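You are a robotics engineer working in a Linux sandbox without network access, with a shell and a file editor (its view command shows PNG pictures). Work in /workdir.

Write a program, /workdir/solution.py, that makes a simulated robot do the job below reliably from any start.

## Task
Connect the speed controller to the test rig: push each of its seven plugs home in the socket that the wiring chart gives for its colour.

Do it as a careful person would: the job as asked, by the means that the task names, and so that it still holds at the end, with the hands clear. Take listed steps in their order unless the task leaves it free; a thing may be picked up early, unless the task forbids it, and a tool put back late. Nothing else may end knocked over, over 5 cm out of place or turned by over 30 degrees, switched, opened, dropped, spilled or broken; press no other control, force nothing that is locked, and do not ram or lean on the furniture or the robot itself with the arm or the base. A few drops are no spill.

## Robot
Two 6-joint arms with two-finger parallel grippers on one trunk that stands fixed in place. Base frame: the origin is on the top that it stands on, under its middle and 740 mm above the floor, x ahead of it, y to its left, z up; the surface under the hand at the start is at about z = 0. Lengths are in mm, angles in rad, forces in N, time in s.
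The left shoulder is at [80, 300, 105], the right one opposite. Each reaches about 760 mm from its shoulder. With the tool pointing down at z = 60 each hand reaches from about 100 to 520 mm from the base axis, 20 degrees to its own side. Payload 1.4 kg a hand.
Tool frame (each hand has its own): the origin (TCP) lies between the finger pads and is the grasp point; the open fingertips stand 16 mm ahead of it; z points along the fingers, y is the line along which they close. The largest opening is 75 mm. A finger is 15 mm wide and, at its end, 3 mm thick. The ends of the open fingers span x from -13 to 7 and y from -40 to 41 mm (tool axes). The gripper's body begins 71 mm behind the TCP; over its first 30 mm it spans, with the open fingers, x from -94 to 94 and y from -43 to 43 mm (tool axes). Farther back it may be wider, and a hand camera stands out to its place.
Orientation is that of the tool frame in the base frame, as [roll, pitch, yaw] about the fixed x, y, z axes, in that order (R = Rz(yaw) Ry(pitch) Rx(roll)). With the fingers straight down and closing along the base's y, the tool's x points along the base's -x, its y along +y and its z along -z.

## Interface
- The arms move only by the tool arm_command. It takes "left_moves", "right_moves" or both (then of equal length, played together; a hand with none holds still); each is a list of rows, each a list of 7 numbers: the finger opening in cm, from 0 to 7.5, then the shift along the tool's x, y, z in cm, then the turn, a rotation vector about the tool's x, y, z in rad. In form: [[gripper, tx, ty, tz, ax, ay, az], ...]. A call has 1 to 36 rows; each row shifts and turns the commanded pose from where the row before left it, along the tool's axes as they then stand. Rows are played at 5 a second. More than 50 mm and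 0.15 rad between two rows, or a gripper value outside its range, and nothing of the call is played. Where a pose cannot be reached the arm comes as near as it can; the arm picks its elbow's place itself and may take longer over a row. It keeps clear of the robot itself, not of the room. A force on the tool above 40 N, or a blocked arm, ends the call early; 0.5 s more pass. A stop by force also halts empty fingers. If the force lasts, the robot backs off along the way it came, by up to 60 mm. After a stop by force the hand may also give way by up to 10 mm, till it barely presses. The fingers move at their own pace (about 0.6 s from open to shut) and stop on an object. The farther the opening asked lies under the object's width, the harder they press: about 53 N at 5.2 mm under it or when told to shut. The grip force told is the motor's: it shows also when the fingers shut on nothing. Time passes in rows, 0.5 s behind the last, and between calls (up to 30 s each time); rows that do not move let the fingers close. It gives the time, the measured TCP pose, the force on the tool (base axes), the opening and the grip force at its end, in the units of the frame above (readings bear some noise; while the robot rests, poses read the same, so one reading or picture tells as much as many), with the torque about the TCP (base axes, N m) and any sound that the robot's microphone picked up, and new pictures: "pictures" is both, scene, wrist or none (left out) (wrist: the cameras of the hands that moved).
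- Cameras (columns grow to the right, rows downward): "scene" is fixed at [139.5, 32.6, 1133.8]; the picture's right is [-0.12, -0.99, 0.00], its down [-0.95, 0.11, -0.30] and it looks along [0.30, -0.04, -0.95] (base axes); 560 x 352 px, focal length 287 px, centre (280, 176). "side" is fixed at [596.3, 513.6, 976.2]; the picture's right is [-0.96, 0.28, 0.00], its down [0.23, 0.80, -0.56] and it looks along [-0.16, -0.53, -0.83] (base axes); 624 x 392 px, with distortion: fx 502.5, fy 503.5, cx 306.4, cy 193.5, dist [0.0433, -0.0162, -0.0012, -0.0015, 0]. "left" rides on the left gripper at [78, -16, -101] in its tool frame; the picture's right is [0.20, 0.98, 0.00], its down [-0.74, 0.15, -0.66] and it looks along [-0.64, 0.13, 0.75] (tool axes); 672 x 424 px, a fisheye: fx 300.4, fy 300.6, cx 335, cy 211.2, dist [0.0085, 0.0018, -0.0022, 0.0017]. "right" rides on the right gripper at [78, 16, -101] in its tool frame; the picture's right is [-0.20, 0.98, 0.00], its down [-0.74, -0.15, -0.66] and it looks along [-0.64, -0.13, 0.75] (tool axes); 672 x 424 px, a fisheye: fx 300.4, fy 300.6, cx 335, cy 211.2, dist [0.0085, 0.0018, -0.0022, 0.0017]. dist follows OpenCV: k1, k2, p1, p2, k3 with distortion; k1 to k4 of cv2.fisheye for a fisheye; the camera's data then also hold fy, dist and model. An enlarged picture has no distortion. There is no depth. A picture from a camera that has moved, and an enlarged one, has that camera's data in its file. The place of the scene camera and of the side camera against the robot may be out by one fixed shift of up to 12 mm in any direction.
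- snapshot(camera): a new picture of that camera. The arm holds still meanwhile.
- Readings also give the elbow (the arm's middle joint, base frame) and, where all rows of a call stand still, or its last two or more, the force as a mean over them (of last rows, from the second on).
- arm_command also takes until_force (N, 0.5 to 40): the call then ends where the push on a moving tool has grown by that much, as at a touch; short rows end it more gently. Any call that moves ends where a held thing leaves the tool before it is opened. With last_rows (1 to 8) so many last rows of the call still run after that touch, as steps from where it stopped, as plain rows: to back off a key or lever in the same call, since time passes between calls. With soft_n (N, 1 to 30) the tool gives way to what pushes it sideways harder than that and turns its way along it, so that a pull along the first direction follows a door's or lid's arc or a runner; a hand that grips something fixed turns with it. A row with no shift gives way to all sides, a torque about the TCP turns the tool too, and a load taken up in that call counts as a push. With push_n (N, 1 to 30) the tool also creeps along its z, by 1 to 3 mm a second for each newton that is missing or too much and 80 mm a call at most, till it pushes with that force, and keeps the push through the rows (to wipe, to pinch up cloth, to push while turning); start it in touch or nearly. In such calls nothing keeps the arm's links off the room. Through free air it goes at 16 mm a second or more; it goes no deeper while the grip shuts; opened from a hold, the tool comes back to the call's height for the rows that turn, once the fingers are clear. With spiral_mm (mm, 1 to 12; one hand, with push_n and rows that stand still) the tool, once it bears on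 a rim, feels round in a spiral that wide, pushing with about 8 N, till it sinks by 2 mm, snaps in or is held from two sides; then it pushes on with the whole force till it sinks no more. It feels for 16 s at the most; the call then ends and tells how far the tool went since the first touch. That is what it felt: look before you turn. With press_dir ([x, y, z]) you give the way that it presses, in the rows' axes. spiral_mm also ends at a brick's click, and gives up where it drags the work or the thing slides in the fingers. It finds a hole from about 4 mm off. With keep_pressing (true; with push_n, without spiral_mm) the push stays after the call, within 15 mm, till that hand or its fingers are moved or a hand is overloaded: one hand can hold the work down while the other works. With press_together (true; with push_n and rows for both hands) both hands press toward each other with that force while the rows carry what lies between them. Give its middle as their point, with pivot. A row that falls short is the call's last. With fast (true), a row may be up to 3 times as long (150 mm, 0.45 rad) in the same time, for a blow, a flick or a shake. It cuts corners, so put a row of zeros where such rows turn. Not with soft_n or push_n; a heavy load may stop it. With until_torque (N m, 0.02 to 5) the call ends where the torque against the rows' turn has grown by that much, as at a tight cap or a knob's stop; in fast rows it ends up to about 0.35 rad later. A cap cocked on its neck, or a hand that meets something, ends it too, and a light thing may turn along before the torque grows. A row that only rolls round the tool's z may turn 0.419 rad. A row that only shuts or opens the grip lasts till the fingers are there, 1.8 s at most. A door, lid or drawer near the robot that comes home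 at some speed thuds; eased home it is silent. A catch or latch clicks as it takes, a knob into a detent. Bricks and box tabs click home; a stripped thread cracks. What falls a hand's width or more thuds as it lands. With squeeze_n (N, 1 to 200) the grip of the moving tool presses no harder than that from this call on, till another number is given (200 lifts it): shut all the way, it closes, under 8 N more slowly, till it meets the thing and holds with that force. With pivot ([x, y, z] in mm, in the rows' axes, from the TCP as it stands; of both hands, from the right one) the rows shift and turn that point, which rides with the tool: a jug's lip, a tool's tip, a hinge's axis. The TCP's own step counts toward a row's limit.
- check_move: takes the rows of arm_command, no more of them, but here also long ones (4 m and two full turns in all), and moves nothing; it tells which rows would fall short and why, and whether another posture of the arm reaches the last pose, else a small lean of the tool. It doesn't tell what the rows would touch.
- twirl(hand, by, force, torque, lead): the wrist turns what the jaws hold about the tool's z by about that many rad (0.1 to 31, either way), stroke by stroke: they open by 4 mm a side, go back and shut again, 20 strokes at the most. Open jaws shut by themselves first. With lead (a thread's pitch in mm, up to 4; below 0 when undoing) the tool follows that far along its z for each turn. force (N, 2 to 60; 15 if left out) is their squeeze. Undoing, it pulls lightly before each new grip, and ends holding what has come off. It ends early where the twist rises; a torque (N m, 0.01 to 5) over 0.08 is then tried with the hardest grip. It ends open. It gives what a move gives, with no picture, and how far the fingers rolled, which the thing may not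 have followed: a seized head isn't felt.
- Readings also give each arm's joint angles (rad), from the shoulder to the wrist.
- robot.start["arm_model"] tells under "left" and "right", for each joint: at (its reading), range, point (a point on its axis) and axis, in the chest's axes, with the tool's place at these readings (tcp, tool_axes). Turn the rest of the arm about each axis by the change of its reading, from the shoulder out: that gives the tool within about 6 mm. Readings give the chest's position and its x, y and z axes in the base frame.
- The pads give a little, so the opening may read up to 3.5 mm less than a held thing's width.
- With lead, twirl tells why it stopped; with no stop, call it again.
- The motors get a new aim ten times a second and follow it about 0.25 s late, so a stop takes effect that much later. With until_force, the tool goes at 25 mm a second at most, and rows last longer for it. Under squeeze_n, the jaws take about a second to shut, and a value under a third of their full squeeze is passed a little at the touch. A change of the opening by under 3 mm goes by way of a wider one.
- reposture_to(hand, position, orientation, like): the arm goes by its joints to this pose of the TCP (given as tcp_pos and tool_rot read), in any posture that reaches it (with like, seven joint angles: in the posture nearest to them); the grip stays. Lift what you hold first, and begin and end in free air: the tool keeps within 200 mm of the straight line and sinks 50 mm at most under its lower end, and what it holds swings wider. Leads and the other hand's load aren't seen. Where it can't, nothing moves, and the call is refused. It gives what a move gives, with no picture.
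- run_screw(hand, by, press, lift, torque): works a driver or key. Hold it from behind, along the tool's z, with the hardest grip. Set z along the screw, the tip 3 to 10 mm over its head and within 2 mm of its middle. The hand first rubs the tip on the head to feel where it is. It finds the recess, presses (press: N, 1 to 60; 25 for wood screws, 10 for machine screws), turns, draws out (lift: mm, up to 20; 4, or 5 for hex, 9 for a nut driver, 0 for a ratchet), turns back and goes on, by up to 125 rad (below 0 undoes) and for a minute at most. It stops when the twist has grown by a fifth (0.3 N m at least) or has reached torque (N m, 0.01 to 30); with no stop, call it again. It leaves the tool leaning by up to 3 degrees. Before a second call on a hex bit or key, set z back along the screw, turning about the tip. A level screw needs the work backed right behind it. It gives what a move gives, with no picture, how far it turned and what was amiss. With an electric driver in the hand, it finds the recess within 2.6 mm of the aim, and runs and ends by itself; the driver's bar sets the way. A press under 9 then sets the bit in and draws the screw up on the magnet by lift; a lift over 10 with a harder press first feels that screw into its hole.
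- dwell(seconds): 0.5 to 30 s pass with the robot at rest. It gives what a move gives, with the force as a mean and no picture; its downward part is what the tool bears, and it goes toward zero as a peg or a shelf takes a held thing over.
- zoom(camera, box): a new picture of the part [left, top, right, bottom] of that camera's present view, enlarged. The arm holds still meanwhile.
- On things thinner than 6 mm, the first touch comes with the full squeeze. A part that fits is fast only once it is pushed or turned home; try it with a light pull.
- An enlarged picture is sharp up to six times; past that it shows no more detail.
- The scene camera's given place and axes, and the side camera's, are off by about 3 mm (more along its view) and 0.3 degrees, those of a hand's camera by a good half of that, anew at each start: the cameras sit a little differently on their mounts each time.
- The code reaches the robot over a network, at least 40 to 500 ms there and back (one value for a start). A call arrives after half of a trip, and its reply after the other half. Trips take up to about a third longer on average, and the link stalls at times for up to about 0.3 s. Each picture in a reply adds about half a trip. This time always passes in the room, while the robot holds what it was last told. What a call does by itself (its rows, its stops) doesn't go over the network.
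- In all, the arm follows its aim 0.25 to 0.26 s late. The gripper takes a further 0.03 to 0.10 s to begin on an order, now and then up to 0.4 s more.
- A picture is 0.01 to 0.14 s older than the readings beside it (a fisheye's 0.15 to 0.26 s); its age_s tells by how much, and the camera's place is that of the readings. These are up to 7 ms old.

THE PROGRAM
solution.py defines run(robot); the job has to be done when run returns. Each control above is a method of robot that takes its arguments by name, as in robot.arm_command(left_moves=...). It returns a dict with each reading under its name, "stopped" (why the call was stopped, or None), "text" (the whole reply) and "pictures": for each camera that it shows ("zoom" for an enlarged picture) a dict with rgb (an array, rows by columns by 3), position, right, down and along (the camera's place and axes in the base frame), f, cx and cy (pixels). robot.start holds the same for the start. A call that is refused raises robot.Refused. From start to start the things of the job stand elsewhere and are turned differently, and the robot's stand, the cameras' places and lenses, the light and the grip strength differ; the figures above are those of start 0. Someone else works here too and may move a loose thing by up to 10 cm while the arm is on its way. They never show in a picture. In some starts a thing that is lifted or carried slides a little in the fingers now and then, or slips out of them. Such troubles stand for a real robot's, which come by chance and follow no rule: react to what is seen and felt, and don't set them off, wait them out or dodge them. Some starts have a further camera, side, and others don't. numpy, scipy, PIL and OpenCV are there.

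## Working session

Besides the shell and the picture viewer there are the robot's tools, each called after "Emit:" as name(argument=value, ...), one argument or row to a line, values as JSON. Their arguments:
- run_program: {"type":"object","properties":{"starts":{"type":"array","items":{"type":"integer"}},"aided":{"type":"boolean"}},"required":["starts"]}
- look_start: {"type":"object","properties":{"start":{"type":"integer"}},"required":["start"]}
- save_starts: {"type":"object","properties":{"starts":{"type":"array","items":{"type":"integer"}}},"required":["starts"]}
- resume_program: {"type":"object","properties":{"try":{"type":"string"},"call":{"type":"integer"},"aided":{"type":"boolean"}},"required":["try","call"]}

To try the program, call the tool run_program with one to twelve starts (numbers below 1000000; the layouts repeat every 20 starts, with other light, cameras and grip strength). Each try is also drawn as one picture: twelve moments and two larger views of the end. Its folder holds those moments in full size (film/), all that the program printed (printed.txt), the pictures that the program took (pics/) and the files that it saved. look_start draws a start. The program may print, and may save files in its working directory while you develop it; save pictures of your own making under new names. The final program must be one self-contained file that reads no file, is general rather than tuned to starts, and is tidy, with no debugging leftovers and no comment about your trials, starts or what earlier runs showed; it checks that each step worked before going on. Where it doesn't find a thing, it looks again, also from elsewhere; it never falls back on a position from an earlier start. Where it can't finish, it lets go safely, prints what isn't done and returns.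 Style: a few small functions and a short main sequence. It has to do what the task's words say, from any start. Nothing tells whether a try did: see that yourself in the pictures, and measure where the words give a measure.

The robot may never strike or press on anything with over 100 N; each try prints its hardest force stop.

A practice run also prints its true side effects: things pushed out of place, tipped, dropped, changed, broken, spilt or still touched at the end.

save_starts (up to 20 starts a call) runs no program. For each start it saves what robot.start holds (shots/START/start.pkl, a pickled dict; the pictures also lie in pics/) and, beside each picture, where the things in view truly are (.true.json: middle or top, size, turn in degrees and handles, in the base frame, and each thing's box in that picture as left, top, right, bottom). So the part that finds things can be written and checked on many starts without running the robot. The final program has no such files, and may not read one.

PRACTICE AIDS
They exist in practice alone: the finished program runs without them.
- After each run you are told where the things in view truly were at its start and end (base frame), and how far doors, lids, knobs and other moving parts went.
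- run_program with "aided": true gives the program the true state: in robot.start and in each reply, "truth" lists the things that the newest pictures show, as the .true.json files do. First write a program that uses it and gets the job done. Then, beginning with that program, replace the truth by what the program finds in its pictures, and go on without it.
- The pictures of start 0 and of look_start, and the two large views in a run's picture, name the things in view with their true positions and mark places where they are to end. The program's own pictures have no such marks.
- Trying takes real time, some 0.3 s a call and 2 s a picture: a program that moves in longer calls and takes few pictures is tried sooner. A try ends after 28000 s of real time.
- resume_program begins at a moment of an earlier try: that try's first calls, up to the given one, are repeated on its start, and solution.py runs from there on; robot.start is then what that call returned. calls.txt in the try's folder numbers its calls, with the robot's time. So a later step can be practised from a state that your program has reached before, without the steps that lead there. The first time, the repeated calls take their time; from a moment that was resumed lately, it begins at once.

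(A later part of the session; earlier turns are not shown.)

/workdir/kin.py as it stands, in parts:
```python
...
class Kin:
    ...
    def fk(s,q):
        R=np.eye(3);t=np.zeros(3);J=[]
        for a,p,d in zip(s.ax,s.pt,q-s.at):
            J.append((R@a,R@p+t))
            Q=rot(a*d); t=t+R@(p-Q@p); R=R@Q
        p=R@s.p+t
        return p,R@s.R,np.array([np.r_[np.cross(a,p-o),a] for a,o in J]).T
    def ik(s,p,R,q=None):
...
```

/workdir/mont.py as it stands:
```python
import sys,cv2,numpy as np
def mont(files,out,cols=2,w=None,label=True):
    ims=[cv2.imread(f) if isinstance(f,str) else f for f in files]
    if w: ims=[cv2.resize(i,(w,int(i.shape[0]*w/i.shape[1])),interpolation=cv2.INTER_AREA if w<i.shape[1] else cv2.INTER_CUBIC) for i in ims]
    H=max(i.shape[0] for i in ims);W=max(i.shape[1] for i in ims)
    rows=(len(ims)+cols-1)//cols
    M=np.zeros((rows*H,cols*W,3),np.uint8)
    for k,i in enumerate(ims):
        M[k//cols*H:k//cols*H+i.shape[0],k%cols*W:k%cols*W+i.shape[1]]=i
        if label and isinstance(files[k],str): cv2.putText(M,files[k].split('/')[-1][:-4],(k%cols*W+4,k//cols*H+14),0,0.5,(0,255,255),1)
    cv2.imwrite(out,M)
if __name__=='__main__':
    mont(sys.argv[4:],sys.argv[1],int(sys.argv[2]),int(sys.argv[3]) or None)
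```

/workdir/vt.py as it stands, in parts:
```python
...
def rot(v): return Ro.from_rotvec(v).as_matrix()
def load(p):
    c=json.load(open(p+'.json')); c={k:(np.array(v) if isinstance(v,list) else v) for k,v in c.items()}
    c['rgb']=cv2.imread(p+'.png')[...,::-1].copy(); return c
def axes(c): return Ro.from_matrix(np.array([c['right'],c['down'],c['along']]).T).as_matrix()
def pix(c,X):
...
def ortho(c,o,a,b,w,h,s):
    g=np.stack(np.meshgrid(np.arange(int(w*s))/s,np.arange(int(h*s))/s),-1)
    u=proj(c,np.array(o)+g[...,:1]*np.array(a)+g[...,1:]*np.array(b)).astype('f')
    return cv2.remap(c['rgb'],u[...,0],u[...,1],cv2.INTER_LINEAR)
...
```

View /workdir/v/a.png

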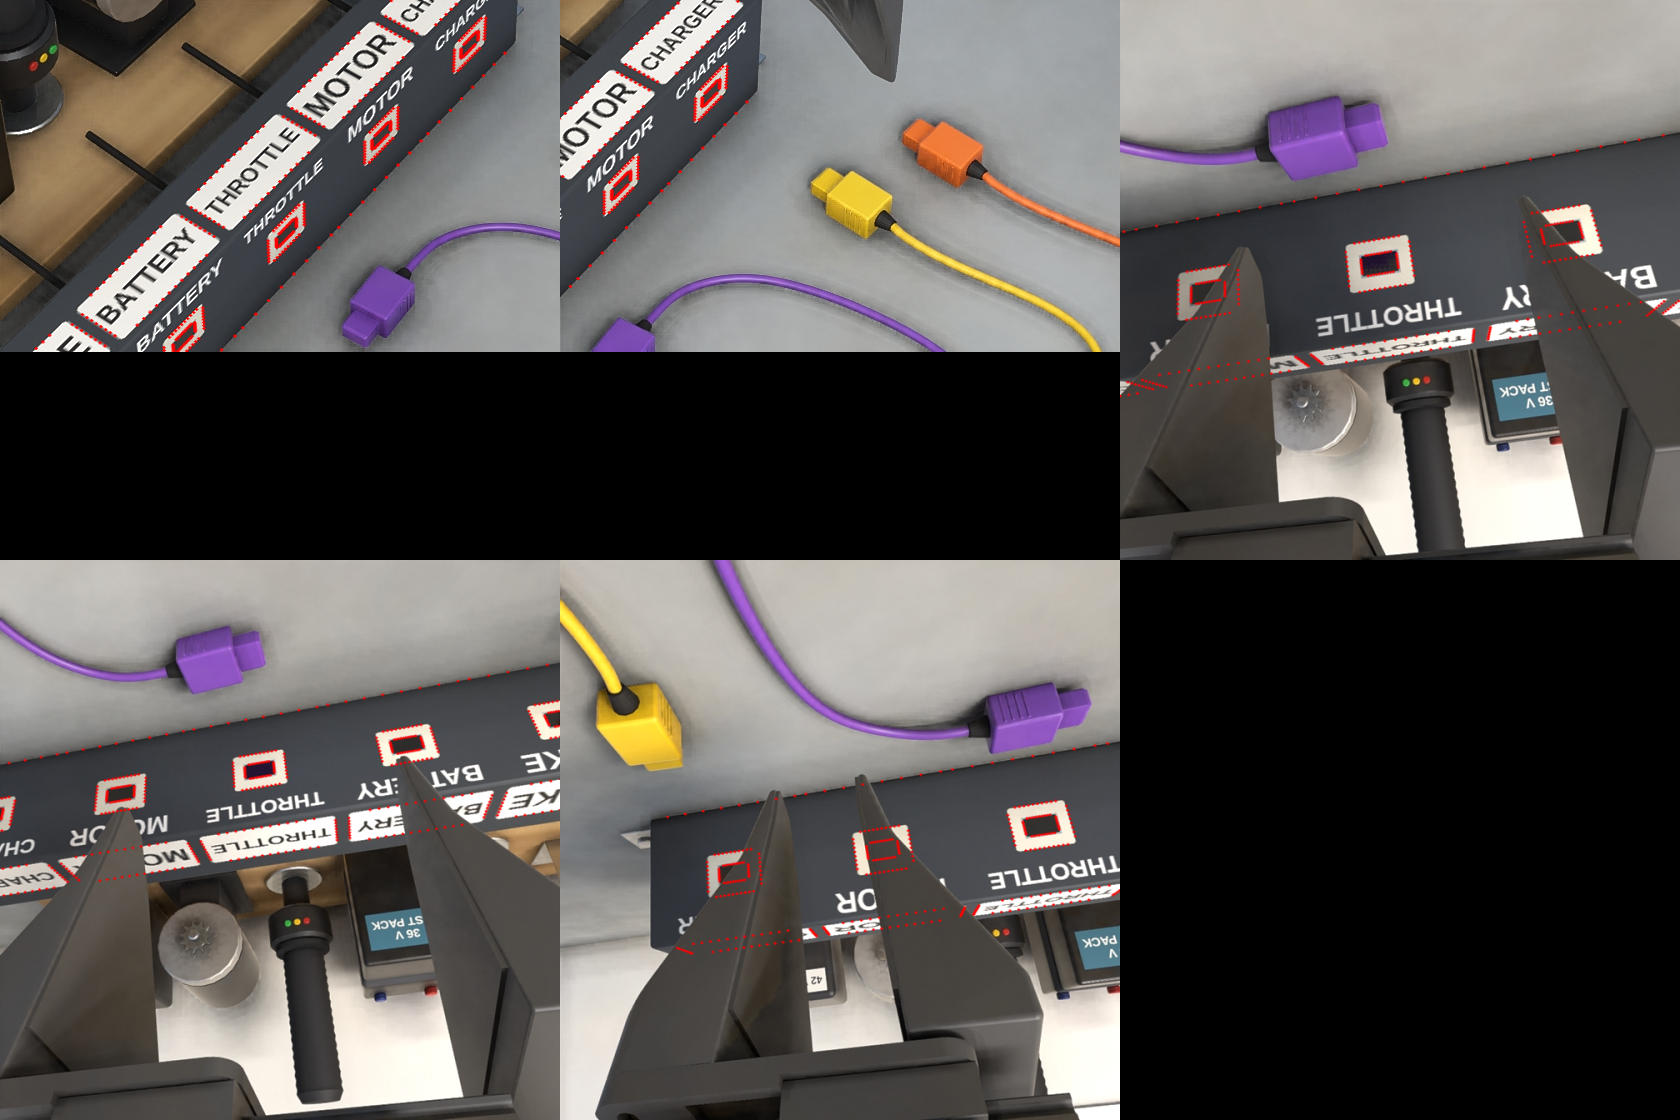

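```bash
cd /workdir; cat > fitplug.py <<'EOF'
from vt import *
from scipy.optimize import least_squares
import itertools
P='runs/004_start6/pics/'
g,poses=pickle.load(open('geo.pkl','rb'))
T={x['name'].split()[0]:x for x in json.load(open('shots/6/pics/000_scene.true.json'))['things'] if 'plug' in x['name']}
G=dict(bl=26.5,bw=20.5,bh=16.4,nl=12.3,nw=14.3,nh=8.2,r=.8,rn=.5,z=8.2); names=list(G)
def boxes(g): return [(np.zeros(3),np.array([g['bl'],g['bw'],g['bh']])/2,g['r']),(np.array([g['bl']/2+g['nl']/2-1,0,0]),np.array([g['nl']+2,g['nw'],g['nh']])/2,g['rn'])]
def samples(g,eye,sel=None):
    Pp=[];Tt=[];Nn=[];K=[]
    for b,(c,h,r) in enumerate(boxes(g)):
        for a in range(3):
            i,j=[k for k in range(3) if k!=a]
            for si,sj in itertools.product((-1,1),repeat=2):
                for t in np.linspace(-.75,.75,8):
                    p=c.copy();p[a]+=t*h[a];p[i]+=si*(h[i]-r);p[j]+=sj*(h[j]-r)
                    v=eye-p;n=np.cross(np.eye(3)[a],v);n/=np.linalg.norm(n)
                    n*=np.sign(n[i]*si+n[j]*sj)
                    Pp.append(p+r*n);Tt.append(np.eye(3)[a]);Nn.append(n);K.append((v[i]*si>0)!=(v[j]*sj>0))
    return np.array(Pp),np.array(Tt),np.array(Nn),np.array(K)
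def hits(g,p,eye):
    out=np.zeros(len(p),bool)
    for c,h,r in boxes(g):
        d=p-eye;t0=(c-h-eye)/d;t1=(c+h-eye)/d
        out|=np.minimum(t0,t1).max(1)<np.maximum(t0,t1).min(1)
    return out
V=[('013','purple'),('020','purple'),('024','purple'),('024','yellow'),('003','red'),('007','purple'),('010','yellow'),('010','orange')]
C={n:load(P+n+'_zoom') for n,_ in V}
def like(c):
    f=c['rgb'].astype('f');return cv2.GaussianBlur((f.max(2)-f.min(2)),(0,0),.7)
L={n:like(c) for n,c in C.items()}
x0=[]
for n,col in V:
    t=T[col];yaw=np.radians(t['yaw']+90);p=(np.array(t['centre'][:2])-[500,-30]-6*np.array([np.cos(yaw),np.sin(yaw)]))*76/75
    x0+=[p[0],p[1],yaw]
x=np.r_[[G[k] for k in names],x0];N=len(names)
def unpack(x):
    g=dict(zip(names,x[:N]));out=[]
    for k,(n,col) in enumerate(V):
        a=x[N+3*k:][:3];R,t=poses[n];out.append((R@rot([0,0,a[2]]),R@np.array([a[0],a[1],g['z']])+t))
    return g,out
for it,rng in enumerate([25,20,14,10,8,6,4,3,2,2]):
    g,ps=unpack(x);obs=[]
    for (n,col),(R,t) in zip(V,ps):
        c=C[n];eye=-R.T@t;p,tt,nn,k=samples(g,eye);k&=~hits(g,p+.8*nn,eye)
        X=p@R.T+t;u=pix(c,X);d=pix(c,X+.1*tt@R.T)-u;m=d[:,::-1]*[1,-1];m/=np.linalg.norm(m,axis=1)[:,None];m*=np.sign(((pix(c,X+.1*nn@R.T)-u)*m).sum(1))[:,None]
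        s=np.arange(-rng,rng+.01,.1);q=u[:,None]+s[None,:,None]*m[:,None];pr=map_coordinates(L[n],[q[...,1],q[...,0]],order=3);gr=-np.gradient(pr,axis=1)*10
        k&=gr.max(1)>8;obs.append((u+s[gr.argmax(1)][:,None]*m,m,k))
    def res(x):
        g,ps=unpack(x)
        return np.concatenate([((pix(C[n],samples(g,-R.T@t)[0][k]@R.T+t)-u[k])*m[k]).sum(1) for (n,_),(R,t),(u,m,k) in zip(V,ps,obs)]+[(x[:N]-[G[k] for k in names])*(30 if it<5 else .3)])
    o=least_squares(res,x,loss='cauchy',f_scale=max(rng/4,.3),x_scale='jac',max_nfev=5);x=o.x
print(np.median(abs(o.fun)),dict(zip(names,x[:N].round(2).tolist())))
A=[];B=[]
for k,(n,col) in enumerate(V):
    a=x[N+3*k:][:3];p=a[:2]+g['nl']/2*np.array([np.cos(a[2]),np.sin(a[2])]);print(n,col,p,np.degrees(a[2]),T[col]['centre'],T[col]['yaw']+90);A.append(complex(*p));B.append(complex(*T[col]['centre'][:2]))
s,o=np.polyfit(A,B,1);print('scale',abs(s),76*abs(s),np.degrees(np.angle(s)),o,np.polyval([s,o],A)-B)
ims=[]
for (n,col),(R,t),(u,m,k) in zip(V,unpack(x)[1],obs):
    q=pix(C[n],samples(g,-R.T@t)[0][k]@R.T+t);c0=q.mean(0)-70
    im=cv2.warpAffine(C[n]['rgb'],np.array([[3,0,-3*c0[0]],[0,3,-3*c0[1]]]),(420,420),flags=cv2.INTER_CUBIC)
    for p in (q-c0)*3: cv2.circle(im,tuple(p.round().astype(int).tolist()),1,(0,255,255),-1)
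    ims.append(im[...,::-1])
import mont;mont.mont(ims,'v/a.png',4)
EOF
time python3 fitplug.py
```

```text
1.300000000000011 {'bl': 26.42, 'bw': 20.5, 'bh': 16.39, 'nl': 12.25, 'nw': 14.32, 'nh': 8.21, 'r': 0.83, 'rn': 0.49, 'z': 8.23}
013 purple [-12.07 -82.96] 85.95567357137645 [443.0, -112.0, 8.0] 93.0
020 purple [-40.61 -83.09] 85.55979373117772 [443.0, -112.0, 8.0] 93.0
024 purple [-53.06 -82.66] 93.94686286501273 [443.0, -112.0, 8.0] 93.0
024 yellow [ -94.95 -223.32] 65.04791709310769 [410.0, -261.0, 8.0] -4.0
003 red [-40.66 106.83] -65.55761253681835 [453.0, 75.0, 8.0] -84.0
007 purple [-51.98 -82.84] 91.14727893497316 [443.0, -112.0, 8.0] 93.0
010 yellow [ -89.83 -233.65] -4.351108535074048 [410.0, -261.0, 8.0] -4.0
010 orange [-104.09 -288.8 ] -4.259122827056735 [391.0, -315.0, 8.0] -4.0
scale 0.9737711230423083 74.00660535121543 1.959252889181874 (484.7340853376557-31.161764874806543j) [ 32.75-0.3j    4.98-1.38j  -7.15-1.37j -10.24+9.34j -11.39-3.55j  -6.09-1.52j  -4.91-0.54j   2.05-0.69j]/workdir/fitplug.py:60: RuntimeWarning: Mean of empty slice.
  q=pix(C[n],samples(g,-R.T@t)[0][k]@R.T+t);c0=q.mean(0)-70
numpy/_core/_methods.py:136: RuntimeWarning: invalid value encountered in divide
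  ret = um.true_divide(

real	1m0.122s
user	1m0.544s
sys	0m0.224s
```

View /workdir/v/a.png

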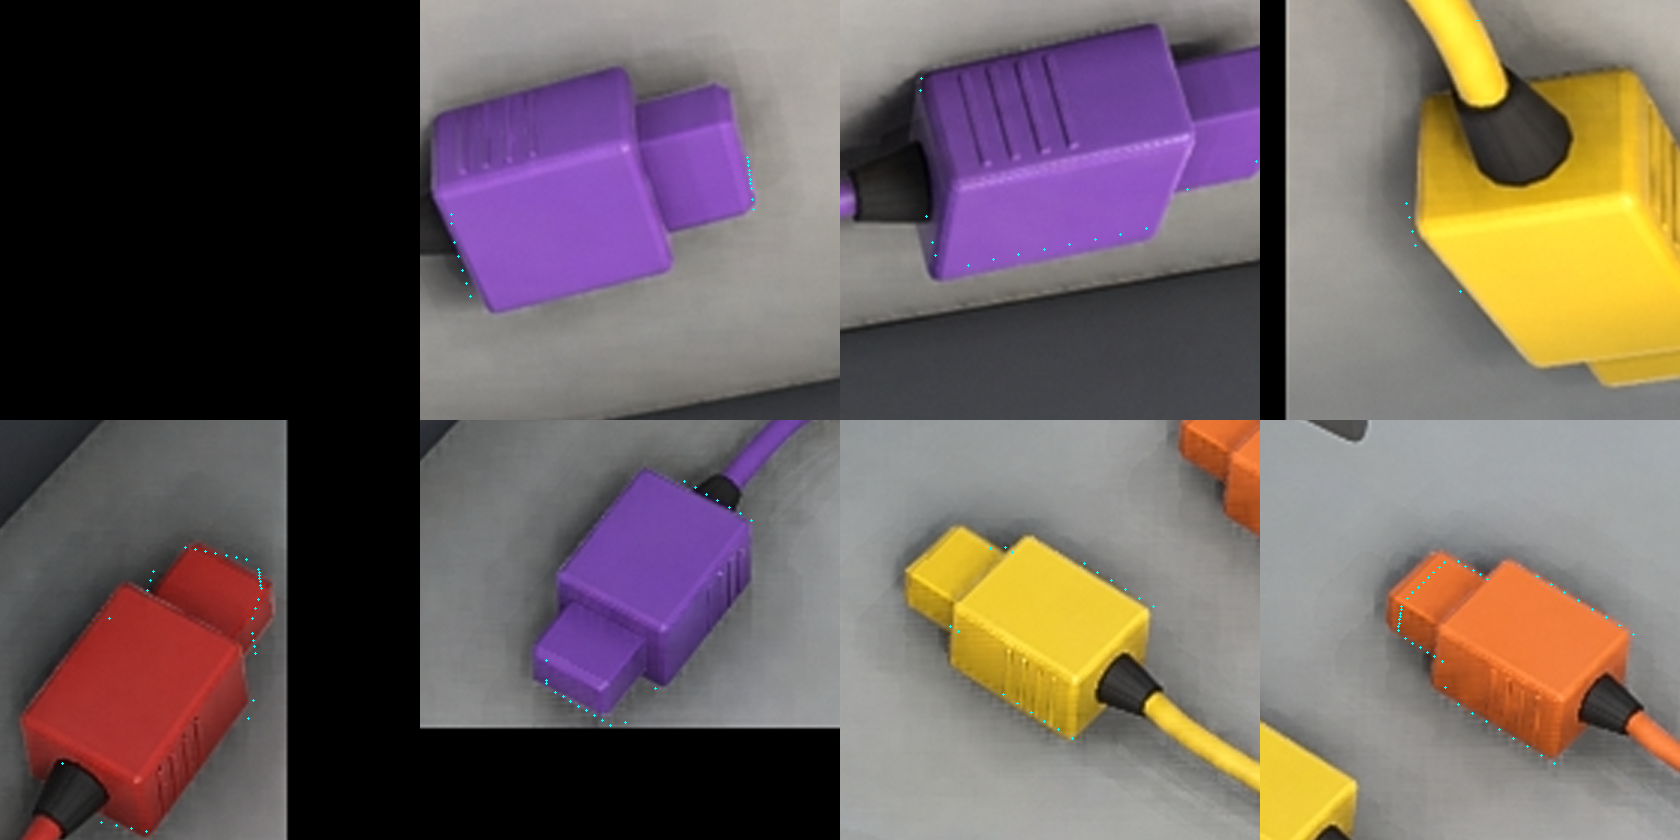

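```bash
cd /workdir; python3 - <<'EOF'
s=open('fitplug.py').read()
s=s.replace("""    x0+=[p[0],p[1],yaw]
""","""    R,t=poses[n];c=C[n];u=pix(c,R@np.r_[p,8]+t)
    m=cv2.morphologyEx((L[n]>50).astype('u1'),cv2.MORPH_OPEN,np.ones((13,13)));_,_,st,ce=cv2.connectedComponentsWithStats(m);u=ce[1:][np.linalg.norm(ce[1:]-u,axis=1).argmin()]
    d=R.T@np.array([(u[0]-c['cx'])/c['f'],(u[1]-c['cy'])/c['f'],1]);e=-R.T@t;p=(e+d*(8-e[2])/d[2])[:2]-3*np.array([np.cos(yaw),np.sin(yaw)])
    x0+=[p[0],p[1],yaw]
""")
s=s.replace("[25,20,14,10,8,6,4,3,2,2]","[10,8,6,4,3,3,2,2,2]")
s=s.replace("""    o=least_squares(res,x,loss='cauchy',f_scale=max(rng/4,.3),x_scale='jac',max_nfev=5);x=o.x
print(np.median(abs(o.fun))""","""    r=res(x);J=np.array([(res(x+1e-4*e)-r)/1e-4 for e in np.eye(len(x))]).T;d=np.zeros(len(x))
    for _ in range(8):
        w=1/(1+((r+J@d)/max(rng/4,.3))**2);d=-np.linalg.solve(J.T@(w[:,None]*J)+1e-6*np.eye(len(x)),J.T@(w*r))
    x=x+d
print(np.median(abs(res(x)))""").replace("30 if it<5","30 if it<3")
open('fitplug.py','w').write(s)
EOF
time python3 fitplug.py
```

```text
0.10758190387130137 {'bl': 26.25, 'bw': 21.37, 'bh': 16.09, 'nl': 12.04, 'nw': 14.74, 'nh': 9.04, 'r': 1.83, 'rn': 1.84, 'z': 6.79}
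013 purple [-47.33 -82.99] 93.60287757219982 [443.0, -112.0, 8.0] 93.0
020 purple [-47.52 -82.99] 93.4253832522746 [443.0, -112.0, 8.0] 93.0
024 purple [-47.07 -82.34] 93.72998410765386 [443.0, -112.0, 8.0] 93.0
024 yellow [ -81.22 -233.29] -5.248274760432451 [410.0, -261.0, 8.0] -4.0
003 red [-37.76 106.78] -83.34480621656414 [453.0, 75.0, 8.0] -84.0
007 purple [-47.65 -83.5 ] 93.47808269459202 [443.0, -112.0, 8.0] 93.0
010 yellow [ -81.1  -234.49] -4.125798273358182 [410.0, -261.0, 8.0] -4.0
010 orange [-100.3  -290.41] -3.8476414666657646 [391.0, -315.0, 8.0] -4.0
scale 0.9838683699169997 74.77399611369198 -0.03869447814628258 (489.8345985933008-30.370248360001725j) [ 0.21+0.01j  0.03+0.01j  0.47+0.65j -0.23+1.16j -0.24-0.29j -0.1 -0.49j -0.11-0.02j -0.04-1.03j]
real	0m35.290s
user	0m35.238s
sys	0m0.140s
```

```bash
cd /workdir; cat > solution.py <<'EOF'
import numpy as np,pickle
from scipy.spatial.transform import Rotation as Ro
def rot(v): return Ro.from_rotvec(v).as_matrix()
D=np.diag([-1.,1,-1])
def tool(yaw,tilt): return rot([0,0,np.radians(yaw)])@rot([0,-np.radians(tilt),0])@D
def pose(r,h): return np.array(r[h+'_tcp_pos']), Ro.from_euler('xyz',r[h+'_tool_rot']).as_matrix()
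def rows(p0,R0,p1,R1,g,step=30,astep=0.12):
    rv=Ro.from_matrix(R0.T@R1).as_rotvec()
    n=int(max(1,np.ceil(np.linalg.norm(p1-p0)/step),np.ceil(np.linalg.norm(rv)/astep)))
    out=[];R=R0
    for i in range(n):
        out.append([g,*(R.T@(p1-p0)/n/10),*(rv/n)]);R=R@Ro.from_rotvec(rv/n).as_matrix()
    return out
LOG=[]
def run(robot):
    r=robot.start
    cmd={h:pose(r,h) for h in('left','right')}
    def go(h,p,R,g,tag='',hold=3,step=30,**k):
        p=np.array(p,float); o=robot.arm_command(**{h+'_moves':rows(*cmd[h],p,R,g,step)+[[g,0,0,0,0,0,0]]*hold},**k); cmd[h]=(p,R); o.pop('truth',0); o.pop('pictures',0); LOG.append((tag,h,p,R,o)); return o
    go('left',[300,230,170],tool(-90,60),7.5)
    go('right',[330,0,100],tool(0,0),2.1)
    go('left',[330,90,100],tool(-90,50),7.5)
    robot.zoom(camera='left',box=[200,60,480,340])
    go('left',[330,300,150],tool(0,20),7.5)
    R=tool(0,30);p=np.array([440,-90.,52])
    go('right',p+[-40,0,40],R,0)
    go('right',p,R,0,'s')
    for ax in range(3):
        for d in (1,2,4,6,4,2,0,-2,-4,-6,-3,0):
            go('right',p+np.eye(3)[ax]*d,R,0,'s%d'%ax)
    for ax in range(3):
        for d in (.02,.04,.02,0,-.02,-.04,0):
            go('right',p,rot(np.eye(3)[ax]*d)@R,0,'r%d'%ax)
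    for d in (20,30,35,40,45,50,55,60,65,70,65,60,55,50,45,40,30,0):
        o=go('right',p+[d,0,0],R,0,'push',step=10)
        if d in(30,55,70): robot.zoom(camera='right',box=[200,60,480,340])
        if o['stopped']: print(o['text']);break
    pickle.dump(LOG,open('log.pkl','wb'))
EOF
```

```text
(no output)
```

Emit:
run_program(
  starts=[0],
)

```text
start 0: the program ran to its end; ended at 132 s after 87 calls; force stops 0; side effects: none; picture: runs/005_start0/film.png
truly, at the start (base frame, mm): green loom lead middle [304.0, -110.0, 4.0]; green loom plug middle [338.0, -46.0, 8.0], turned 3.0 degrees; purple loom lead middle [333.0, -127.0, 4.0]; purple loom plug middle [435.0, -69.0, 8.0], turned 1.0 degrees; yellow loom lead middle [260.0, -160.0, 4.0]; yellow loom plug middle [373.0, -212.0, 8.0], turned -86.0 degrees; orange loom lead middle [255.0, -187.0, 4.0]; orange loom plug middle [388.0, -254.0, 8.0], turned -92.0 degrees; blue loom lead middle [311.0, 144.0, 4.0]; blue loom plug middle [342.0, 63.0, 8.0], turned 180.0 degrees; red loom lead middle [298.0, 185.0, 4.0]; red loom plug middle [378.0, 117.0, 8.0], turned -178.0 degrees; white loom lead middle [272.0, 217.0, 4.0]; white loom plug middle [417.0, 267.0, 8.0], turned -87.0 degrees; scrap tray middle [335.0, 480.0, 13.0], turned -93.0 degrees; brass thumb nut middle [285.0, 662.0, 110.0], turned -90.0 degrees
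truly, at the end (base frame, mm): green loom lead middle [304.0, -110.0, 4.0]; green loom plug middle [338.0, -46.0, 8.0], turned 3.0 degrees; purple loom lead middle [333.0, -127.0, 4.0]; purple loom plug middle [435.0, -69.0, 8.0], turned 1.0 degrees; yellow loom lead middle [260.0, -160.0, 4.0]; yellow loom plug middle [373.0, -212.0, 8.0], turned -86.0 degrees; orange loom lead middle [255.0, -187.0, 4.0]; orange loom plug middle [388.0, -254.0, 8.0], turned -92.0 degrees; blue loom lead middle [311.0, 144.0, 4.0]; blue loom plug middle [342.0, 63.0, 8.0], turned 180.0 degrees; red loom lead middle [298.0, 185.0, 4.0]; red loom plug middle [378.0, 117.0, 8.0], turned -178.0 degrees; white loom lead middle [272.0, 217.0, 4.0]; white loom plug middle [417.0, 267.0, 8.0], turned -87.0 degrees; scrap tray middle [335.0, 480.0, 13.0], turned -93.0 degrees; brass thumb nut middle [285.0, 662.0, 110.0], turned -90.0 degrees
```

```bash
cd /workdir; python3 - <<'EOF'
from kin import *
import glob
np.set_printoptions(precision=1,suppress=True,linewidth=200)
L=pickle.load(open(sorted(glob.glob('runs/005*'))[0]+'/log.pkl','rb'));K=Kin(pickle.load(open('shots/0/start.pkl','rb')),'right')
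q=None
for tag,h,p,R,o in L:
    if not tag: continue
    pm=np.array(o[h+'_tcp_pos']);Rm=Ro.from_euler('xyz',o[h+'_tool_rot']).as_matrix()
    qc,_=K.ik(p,R,q);q,_=K.ik(pm,Rm,qc);J=K.fk(q)[2]
    F=np.r_[np.array(o[h+'_ft_force'])/1000,o[h+'_ft_torque']]
    print(tag,p-[440,-90,52],pm-p,(1000*Ro.from_matrix(Rm@R.T).as_rotvec()).round().astype(int),'dq',(1000*(qc-q)).round().astype(int),'F',o[h+'_ft_force'],'tau',(J.T@F*100).round().astype(int))
EOF
```

```text
s [0. 0. 0.] [-0.5 -0.6  0.2] [-6  0 -3] dq [-2  0  1 -4 -6 -2] F [-1.2, -0.8, -0.5] tau [-4 27 58 36  1 -4]
s0 [1. 0. 0.] [-0.9  0.   0.6] [-5 -1 -3] dq [-4  2  0 -4 -7 -4] F [-1.0, -0.1, 0.0] tau [19  2 24 18 -3 -4]
s0 [2. 0. 0.] [ 0.1 -0.1  1.2] [-3 -3 -2] dq [-2  2  2 -3 -6 -2] F [0.1, 0.4, -0.4] tau [12 20  9  1 -3  0]
s0 [4. 0. 0.] [-0.1  0.8  1.1] [-3 -5 -3] dq [-4  1  1 -1 -8 -5] F [-0.5, -1.3, 0.3] tau [-41  -8  22  22  18  -4]
s0 [6. 0. 0.] [-0.3  1.   1.2] [-1 -7 -2] dq [-5  4 -3  3 -8 -4] F [0.0, 0.0, -0.3] tau [-3 11  8  0  2  3]
s0 [4. 0. 0.] [1.6 1.  1.2] [-1 -7 -2] dq [-2 -2  6  1 -7 -2] F [0.0, -0.8, -0.2] tau [-33  12  20  12  14  -3]
s0 [2. 0. 0.] [ 1.   0.3 -1.7] [-6  2 -2] dq [-1 -9  7 -2 -5 -1] F [0.5, -0.5, -0.4] tau [-29  14   6  -3  10  -3]
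s0 [0. 0. 0.] [ 0.9 -0.1 -0.9] [-6  2  0] dq [ 0 -7  7 -4 -4  2] F [0.3, 0.5, 0.4] tau [ 13 -20 -29 -16  -6   3]
s0 [-2.  0.  0.] [ 1.  -0.9 -1.6] [-7  4 -1] dq [ 1 -8  7 -5 -4  3] F [0.5, 1.4, 0.8] tau [ 46 -39 -59 -32 -15   3]
s0 [-4.  0.  0.] [ 0.5 -0.7 -1.6] [-6  4  0] dq [ 1 -6  4 -3 -2  3] F [1.3, 1.2, -0.1] tau [ 18  -4 -48 -38  -7   5]
s0 [-6.  0.  0.] [ 0.5 -1.2 -1.5] [-7  6  0] dq [ 2 -7  6 -6 -1  3] F [0.8, 1.1, 0.1] tau [ 27 -11 -41 -30 -11   2]
s0 [-3.  0.  0.] [-0.4 -0.8  0. ] [-3  1 -2] dq [ 0  1 -1 -3 -3 -1] F [0.1, -0.7, -0.1] tau [-29   4  10   6  11  -2]
s0 [0. 0. 0.] [-1.1  0.   0.8] [-1 -3 -2] dq [-3  5 -5  1 -5 -4] F [-0.5, -0.2, -0.6] tau [ 1 28 35 17 -3  1]
s1 [0. 1. 0.] [-0.2 -0.3  0.8] [-1 -3 -2] dq [-1  3 -2  1 -4 -2] F [-1.5, -0.6, -0.4] tau [ 9 27 62 42 -3 -4]
s1 [0. 2. 0.] [-0.3 -0.7  1.5] [-1 -3 -1] dq [ 0  5 -2 -1 -3  0] F [-0.7, -0.4, -0.3] tau [ 0 11 28 15 -2  0]
s1 [0. 4. 0.] [ 0.3 -1.4  1.5] [-1 -3 -1] dq [ 2  5 -2  0 -1  2] F [-0.9, 0.0, -0.1] tau [16  8 26 18 -6  3]
s1 [0. 6. 0.] [ 0.9 -0.8  1.7] [ 1 -3  1] dq [3 4 1 0 1 4] F [-0.2, 0.5, -0.4] tau [ 27  18  11   2 -12  -1]
s1 [0. 4. 0.] [0.6 0.3 0.7] [-1 -1  0] dq [ 0 -1  4 -2 -1  0] F [0.8, 0.7, 0.1] tau [ 10  -7 -31 -22  -1   0]
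s1 [0. 2. 0.] [ 0.2  0.8 -0.3] [-3  2  0] dq [-2 -5  7 -5 -3 -1] F [-0.4, 0.6, -0.3] tau [30 17 14  7 -9  1]
s1 [0. 0. 0.] [ 0.5  0.3 -0.9] [-6  2 -2] dq [-2 -7  7 -5 -5 -1] F [0.0, 0.9, -0.1] tau [ 34   0 -13 -12 -14   5]
s1 [ 0. -2.  0.] [-0.5  0.5 -1.5] [-6  4 -2] dq [-3 -6  4 -5 -5 -3] F [0.0, 0.3, -0.6] tau [ 8 26 16  2 -5  4]
s1 [ 0. -4.  0.] [ 0.   0.1 -1.5] [-7  4 -3] dq [-2 -8  6 -6 -6 -3] F [1.1, 0.5, -0.1] tau [ -5  -4 -34 -29   2   3]
s1 [ 0. -6.  0.] [ 0.6 -0.1 -0.9] [-7  2 -3] dq [-2 -7  7 -6 -7 -1] F [0.0, 0.9, 0.1] tau [ 34  -6 -16 -11 -13   4]
s1 [ 0. -3.  0.] [-0.1 -1.5 -0.9] [-6  2 -2] dq [ 1 -1 -1 -2 -4  1] F [-1.3, 0.1, 0.1] tau [ 28   2  29  25 -11   3]
s1 [0. 0. 0.] [ 1.6 -1.2  1.2] [-1 -5  0] dq [ 3  2  1  2 -2  4] F [-0.2, -0.4, -0.5] tau [-11  26  30  16   5  -3]
s2 [0. 0. 1.] [ 1.1 -1.2  0.3] [-1 -3 -1] dq [ 3  1 -1  3 -2  3] F [-0.6, -0.1, -0.8] tau [10 35 41 17 -9  1]
s2 [0. 0. 2.] [ 0.2 -1.3 -0.7] [-3  0  0] dq [ 2  0 -3  2 -2  3] F [0.0, -0.2, -0.8] tau [-8 31 26  6  3 -1]
s2 [0. 0. 4.] [ 1.  -1.3 -0.9] [-3  0  0] dq [ 3 -2  0  2 -1  4] F [-0.3, -0.6, -0.1] tau [-16   9  22  16   6  -4]
s2 [0. 0. 6.] [ 1.  -1.2 -1.4] [-5  0 -1] dq [ 2 -4  0  3 -4  3] F [-0.8, -1.2, -0.7] tau [-24  38  63  38   7 -10]
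s2 [0. 0. 4.] [ 1.3 -0.9  0.5] [-3 -2 -2] dq [ 2 -2  4 -2 -4  1] F [-0.5, 0.5, -0.6] tau [ 30  24  22   7 -13   3]
s2 [0. 0. 2.] [ 0.3 -0.8  1.1] [-3  0  0] dq [ 1  1  4 -5 -2  2] F [1.1, 0.5, -0.2] tau [ -1   3 -28 -26   0  -1]
s2 [0. 0. 0.] [-0.2 -0.7  0.8] [-3  0  0] dq [ 0  2  1 -4 -3  1] F [-0.8, -0.2, -0.8] tau [10 40 52 27 -4 -3]
s2 [ 0.  0. -2.] [ 0.5 -0.3  2.5] [-1 -3  0] dq [ 0  3  5 -6 -3  1] F [-0.1, -0.2, -0.1] tau [-4  7 11  7  0 -3]
s2 [ 0.  0. -4.] [1.  0.  2.8] [ 0 -3  0] dq [ 0  2  8 -7 -2  2] F [-0.4, -0.2, -0.1] tau [ 2  8 18 13  0 -3]
s2 [ 0.  0. -6.] [ 0.4 -0.2  2.7] [-1 -1  0] dq [ 0  2  8 -9 -2  1] F [-0.3, -1.4, -0.3] tau [-44  18  39  25  16  -9]
s2 [ 0.  0. -3.] [ 0.1 -0.4  0.1] [-3  1  0] dq [ 0 -1  2 -3 -2  1] F [0.0, -0.4, -0.3] tau [-11  15  17   9   2  -5]
s2 [0. 0. 0.] [-0.4 -1.  -1.9] [-5  4 -1] dq [ 1 -3 -2  0 -2  0] F [0.1, -0.1, -0.7] tau [-3 30 22  5  0 -4]
r0 [0. 0. 0.] [ 0.1 -0.2 -1.2] [-5  6  2] dq [ 0 -6  6 -6  0  3] F [0.3, 1.0, 0.2] tau [ 30  -9 -26 -16 -10   5]
r0 [0. 0. 0.] [-0.2  0.3 -1.2] [-6  6  4] dq [-1 -7  7 -8  0  4] F [-0.1, -0.2, -0.6] tau [-4 24 23  7 -2  0]
r0 [0. 0. 0.] [-0.7 -0.6 -1.2] [4 3 3] dq [ 3  2 -7  5  7  3] F [-0.2, -0.9, -0.1] tau [-28   8  22  16  11  -6]
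r0 [0. 0. 0.] [ 0.3 -0.6  1.5] [7 2 1] dq [ 5  4  0 -1  9  2] F [-0.5, -1.2, 0.5] tau [-35 -18  13  18  14  -4]
r0 [0. 0. 0.] [ 0.3 -0.4  1.3] [ 3  1 -1] dq [ 2  2  2 -3  3  0] F [0.3, -2.0, -0.3] tau [-81  20  37  24  32 -11]
r0 [0. 0. 0.] [ 0.6 -0.5  2.1] [ 7 -1 -2] dq [ 4  4  2 -2  6  0] F [-0.3, -0.8, -0.3] tau [-25  14  28  16  12  -4]
r0 [0. 0. 0.] [-1.7 -0.3 -1.7] [-4  2  4] dq [-2  2 -9  4 -1  3] F [-0.3, 0.8, -0.6] tau [ 37  25  14   1 -16   4]
r1 [0. 0. 0.] [-0.6  0.7  1.4] [-3 -6  5] dq [-4  5 -4  3 -5  3] F [-1.9, -1.4, -0.3] tau [-13  23  78  56   3  -5]
r1 [0. 0. 0.] [-0.6  0.   1.4] [ 1 -4  6] dq [-1  7 -6  4  0  5] F [-1.1, -1.0, -1.1] tau [-16  52  76  40   8  -5]
r1 [0. 0. 0.] [-0.3 -0.1 -1.1] [-3  5  4] dq [ 0 -4  2 -3  1  4] F [1.6, 0.8, -0.2] tau [ -1  -1 -46 -40  -1   2]
r1 [0. 0. 0.] [-0.5 -0.8 -1. ] [1 6 2] dq [ 3 -1 -2 -1  6  3] F [1.3, 0.2, -0.1] tau [-17   0 -31 -25   6  -2]
r1 [0. 0. 0.] [ 0.  -1.2 -1.1] [-3  6  0] dq [ 3 -4  2 -5  1  2] F [0.7, -0.6, -0.5] tau [-38  22  10   0  14  -3]
r1 [0. 0. 0.] [-0.7 -0.9 -1.1] [ 1  7 -1] dq [ 3 -1 -1 -3  5  0] F [1.1, 0.6, 0.3] tau [ -2 -18 -46 -30  -1   5]
r1 [0. 0. 0.] [-0.3  0.1  1.2] [-1 -5  2] dq [-2  6 -5  4 -3  2] F [-0.2, -0.7, 0.1] tau [-21  -1  13  12  14  -6]
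r2 [0. 0. 0.] [0.  0.6 0.6] [-1 -7 -1] dq [-4  4 -5  6 -7 -2] F [-0.5, 0.2, 0.0] tau [16  7 15 13 -5  1]
r2 [0. 0. 0.] [0.  0.6 0.7] [-3 -4 -2] dq [-3  0  2 -1 -6 -3] F [-0.3, 1.1, 0.1] tau [ 39   0  -7  -3 -13  11]
r2 [0. 0. 0.] [-0.4  0.2  0.3] [-1 -1  3] dq [-1  2 -2  1 -1  2] F [-0.2, -0.2, 0.4] tau [ -2 -14  -3   5   3  -3]
r2 [0. 0. 0.] [0.2 0.2 1.2] [ 1 -3  4] dq [ 0  4 -1  3  1  4] F [0.3, -1.2, -0.4] tau [-53  18  24  12  18  -3]
r2 [0. 0. 0.] [0.4 0.2 1.1] [ 6 -5 11] dq [ 2  7 -8 11  7 11] F [-0.4, 0.3, 0.0] tau [21  4  8  7 -9  0]
r2 [0. 0. 0.] [-0.1  0.   0.9] [ 5 -6  7] dq [  1   8 -10  12   5   7] F [-0.3, 0.1, 0.5] tau [ 11 -21 -11   0  -5   1]
r2 [0. 0. 0.] [-0.4 -0.4 -0.9] [ 0 -3 -6] dq [-1  2 -8  7 -5 -5] F [0.7, 0.6, -0.3] tau [  6   8 -17 -18  -3   4]
push [20.  0.  0.] [-0.1  0.   1.4] [  2 -10   2] dq [ -1  10 -12  13  -3   2] F [-1.2, -1.5, 0.0] tau [-33   8  51  40  13  -8]
push [30.  0.  0.] [-0.3  0.2  1.7] [  2 -10   0] dq [ -2  10 -12  11  -4  -1] F [0.1, -1.0, 0.1] tau [-43  -3   8   8  14  -3]
push [35.  0.  0.] [-5.3 -0.6  1.6] [-4  8  4] dq [ -4  13 -11 -11   0   0] F [-2.4, 0.0, 0.5] tau [ 45 -18  37  38 -11   4]
push [40.  0.  0.] [-10.4  -1.    1.8] [-9 25  8] dq [ -8  17 -11 -32   4  -1] F [-3.7, -1.5, 3.0] tau [  16 -123    6   61    4   -5]
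push [45.  0.  0.] [-15.3  -1.4   1.9] [-14  39  13] dq [-11  22 -14 -50   7  -1] F [-5.2, -1.0, 1.3] tau [ 68 -50  82  91 -15  -3]
push [50.  0.  0.] [-20.4  -1.8   2. ] [-18  57  18] dq [-13  25 -14 -70  13   0] F [-7.6, -1.1, 2.8] tau [ 110 -110   91  129  -25    0]
push [55.  0.  0.] [-25.6  -2.    2.2] [-23  73  22] dq [-17  30 -17 -89  16  -2] F [-7.2, -0.8, 4.1] tau [ 114 -172   35  110  -25    2]
push [60.  0.  0.] [-30.7  -2.3   2.3] [-26  94  27] dq [ -18   31  -14 -112   24   -1] F [-8.9, -2.0, 5.1] tau [ 105 -207   60  155  -17   -9]
push [65.  0.  0.] [-35.7  -2.7   2.4] [-27 110  31] dq [ -20   36  -19 -127   30   -1] F [-10.3, -1.3, 5.0] tau [ 159 -202   84  175  -36   -3]
push [70.  0.  0.] [-40.9  -3.    2.6] [-30 130  35] dq [ -22   38  -18 -149   37   -1] F [-10.7, -0.5, 5.1] tau [ 198 -206   81  178  -50    2]
push [65.  0.  0.] [-35.9  -2.6   2.8] [-26 122  35] dq [ -17   28   -2 -145   39    2] F [-7.1, 0.4, 5.8] tau [ 164 -242  -25  100  -41    2]
push [60.  0.  0.] [-30.8  -2.5   2.6] [-25 108  36] dq [ -15   22    5 -132   35    8] F [-6.7, -0.2, 5.7] tau [ 135 -234  -21  100  -34   -4]
push [55.  0.  0.] [-25.7  -2.2   2.3] [-24  86  30] dq [ -14   21    0 -106   26    7] F [-5.3, 0.5, 4.8] tau [ 135 -205  -41   62  -33   -1]
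push [50.  0.  0.] [-20.5  -1.7   2.6] [-20  71  26] dq [-11  15   7 -93  22   7] F [-3.9, 0.5, 4.1] tau [ 105 -170  -43   46  -26   -1]
push [45.  0.  0.] [-15.4  -1.3   2.4] [-14  52  22] dq [ -8  14   4 -69  18   8] F [-3.6, 0.5, 3.5] tau [ 101 -146  -34   40  -27   -2]
push [40.  0.  0.] [-10.4  -1.    2.3] [-11  36  16] dq [ -5   9   7 -51  12   7] F [-2.2, 1.1, 2.3] tau [ 96 -98 -37  14 -31   1]
push [30.  0.  0.] [-2.2 -0.6 -0.8] [-3 11  7] dq [ 0  0  0 -9  5  5] F [0.3, 0.4, -0.4] tau [ 9 19  3 -4 -4  2]
push [0. 0. 0.] [ 0.6 -1.2 -1.4] [-3  6  3] dq [ 4 -5  3 -3  3  6] F [2.1, -0.5, -0.1] tau [-62  -1 -39 -31  21  -3]
```

```bash
cd /workdir; ls runs/005_start0/pics | grep png | tr '\n' ' '; python3 - <<'EOF'
from vt import *
import glob
fs=sorted(glob.glob('runs/005_start0/pics/*zoom.json'))
c=load(fs[0][:-5])
im=ortho(c,[280,12,200],[1,0,0],[0,0,-1],160,140,5)
for k in range(0,800,50): cv2.line(im,(k,0),(k,700),(0,255,255) if k!=250 else (255,0,0),1)
for k in range(0,700,50): cv2.line(im,(0,k),(800,k),(0,255,255) if k!=500 else (255,0,0),1)
import mont;mont.mont([im[...,::-1],load(fs[1][:-5])['rgb'][...,::-1]],'v/a.png',2)
EOF
```

```text
000_left.png 000_right.png 000_scene.png 000_side.png 005_zoom.png 084_zoom.png 091_zoom.png 096_zoom.png 101_zoom.png 107_zoom.png 
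```

View /workdir/v/a.png

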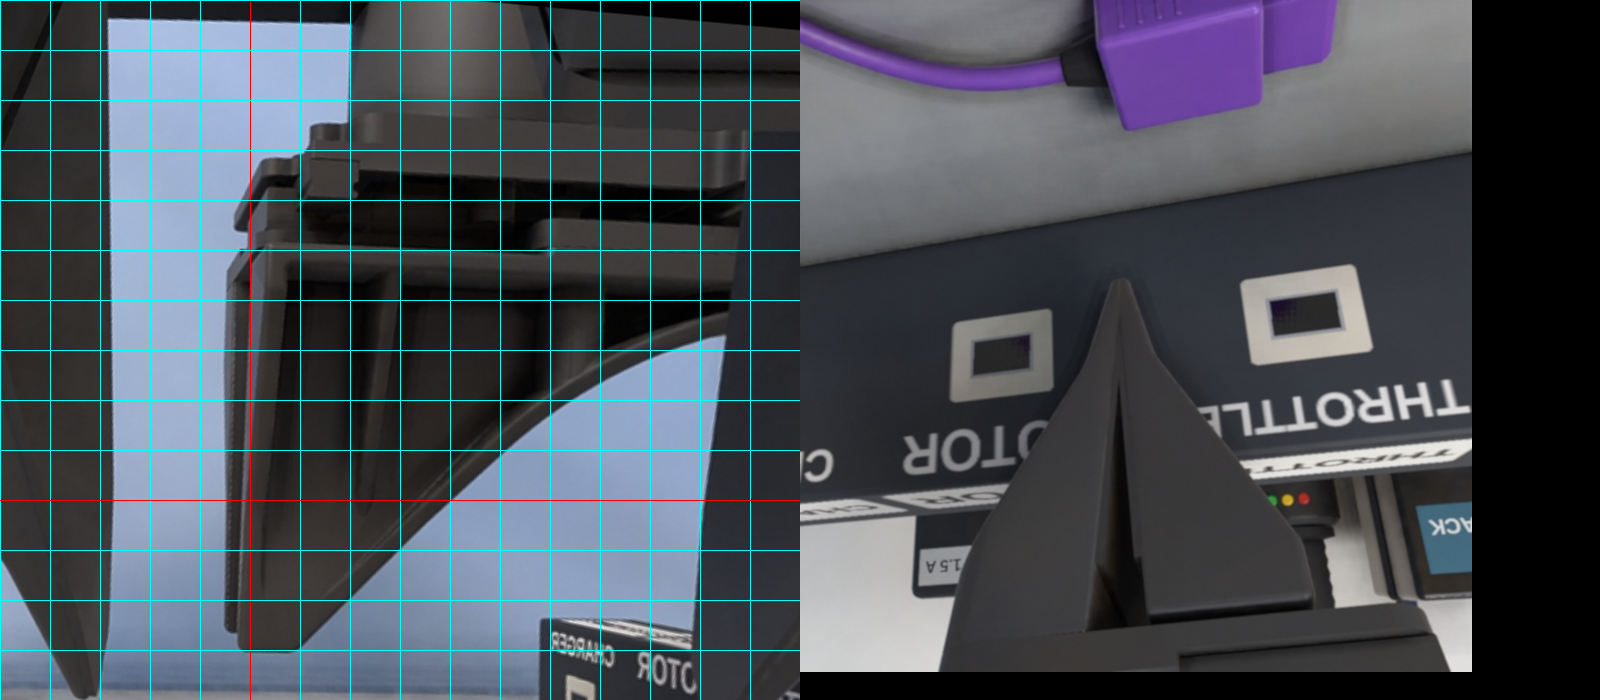

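```bash
cd /workdir; python3 - <<'EOF'
from vt import *
import glob
def intool(c,h):
    c=dict(c);s=1 if h=='right' else -1
    c['position']=np.array([78,16*s,-101.]);c['right']=np.array([-.2*s,.98,0]);c['down']=np.array([-.74,-.15*s,-.66]);c['along']=np.array([-.64,-.13*s,.75]);return c
ims=[]
for f,h in (('runs/005_start0/pics/084_zoom','right'),('runs/004_start6/pics/024_zoom','right'),('runs/004_start6/pics/026_zoom','right')):
    im=ortho(intool(load(f),h),[7,-60,-110],[0,1,0],[0,0,1],120,140,4.5)
    im=(255*(im/255.)**.6).astype('u1')
    for k in range(0,13): cv2.line(im,(k*45,0),(k*45,700),(0,255,255) if k!=6 else (255,0,0),1)
    for k in range(0,15): cv2.line(im,(0,k*45),(800,k*45),(0,255,255) if k!=11 else (255,0,0),1)
    ims.append(im[...,::-1])
import mont;mont.mont(ims,'v/a.png',3)
for i in (0,1,2,3):
    s=pickle.load(open(f'shots/{i}/start.pkl','rb'))
    for h in('left','right'):
        c=s['pictures'][h];R=Ro.from_euler('xyz',s[h+'_tool_rot']).as_matrix();print(i,h,R.T@(c['position']-s[h+'_tcp_pos']),np.degrees(Ro.from_matrix(R.T@axes(c)).as_rotvec()))
EOF
```

```text
0 left [  76.33  -15.62 -100.91] [-34.23 -27.85  74.87]
0 right [  77.67   17.13 -101.35] [-29.51 -36.13  96.86]
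1 left [  76.03  -15.49 -100.72] [-34.22 -27.91  74.66]
1 right [  77.91   17.24 -101.48] [-29.41 -36.21  96.84]
2 left [  78.2   -17.88 -100.58] [-34.38 -27.97  74.63]
2 right [  76.34   15.58 -101.  ] [-29.53 -36.29  96.81]
3 left [  78.82  -15.71 -100.74] [-34.35 -28.02  74.58]
3 right [  77.78   15.24 -101.01] [-29.44 -36.26  96.77]
```

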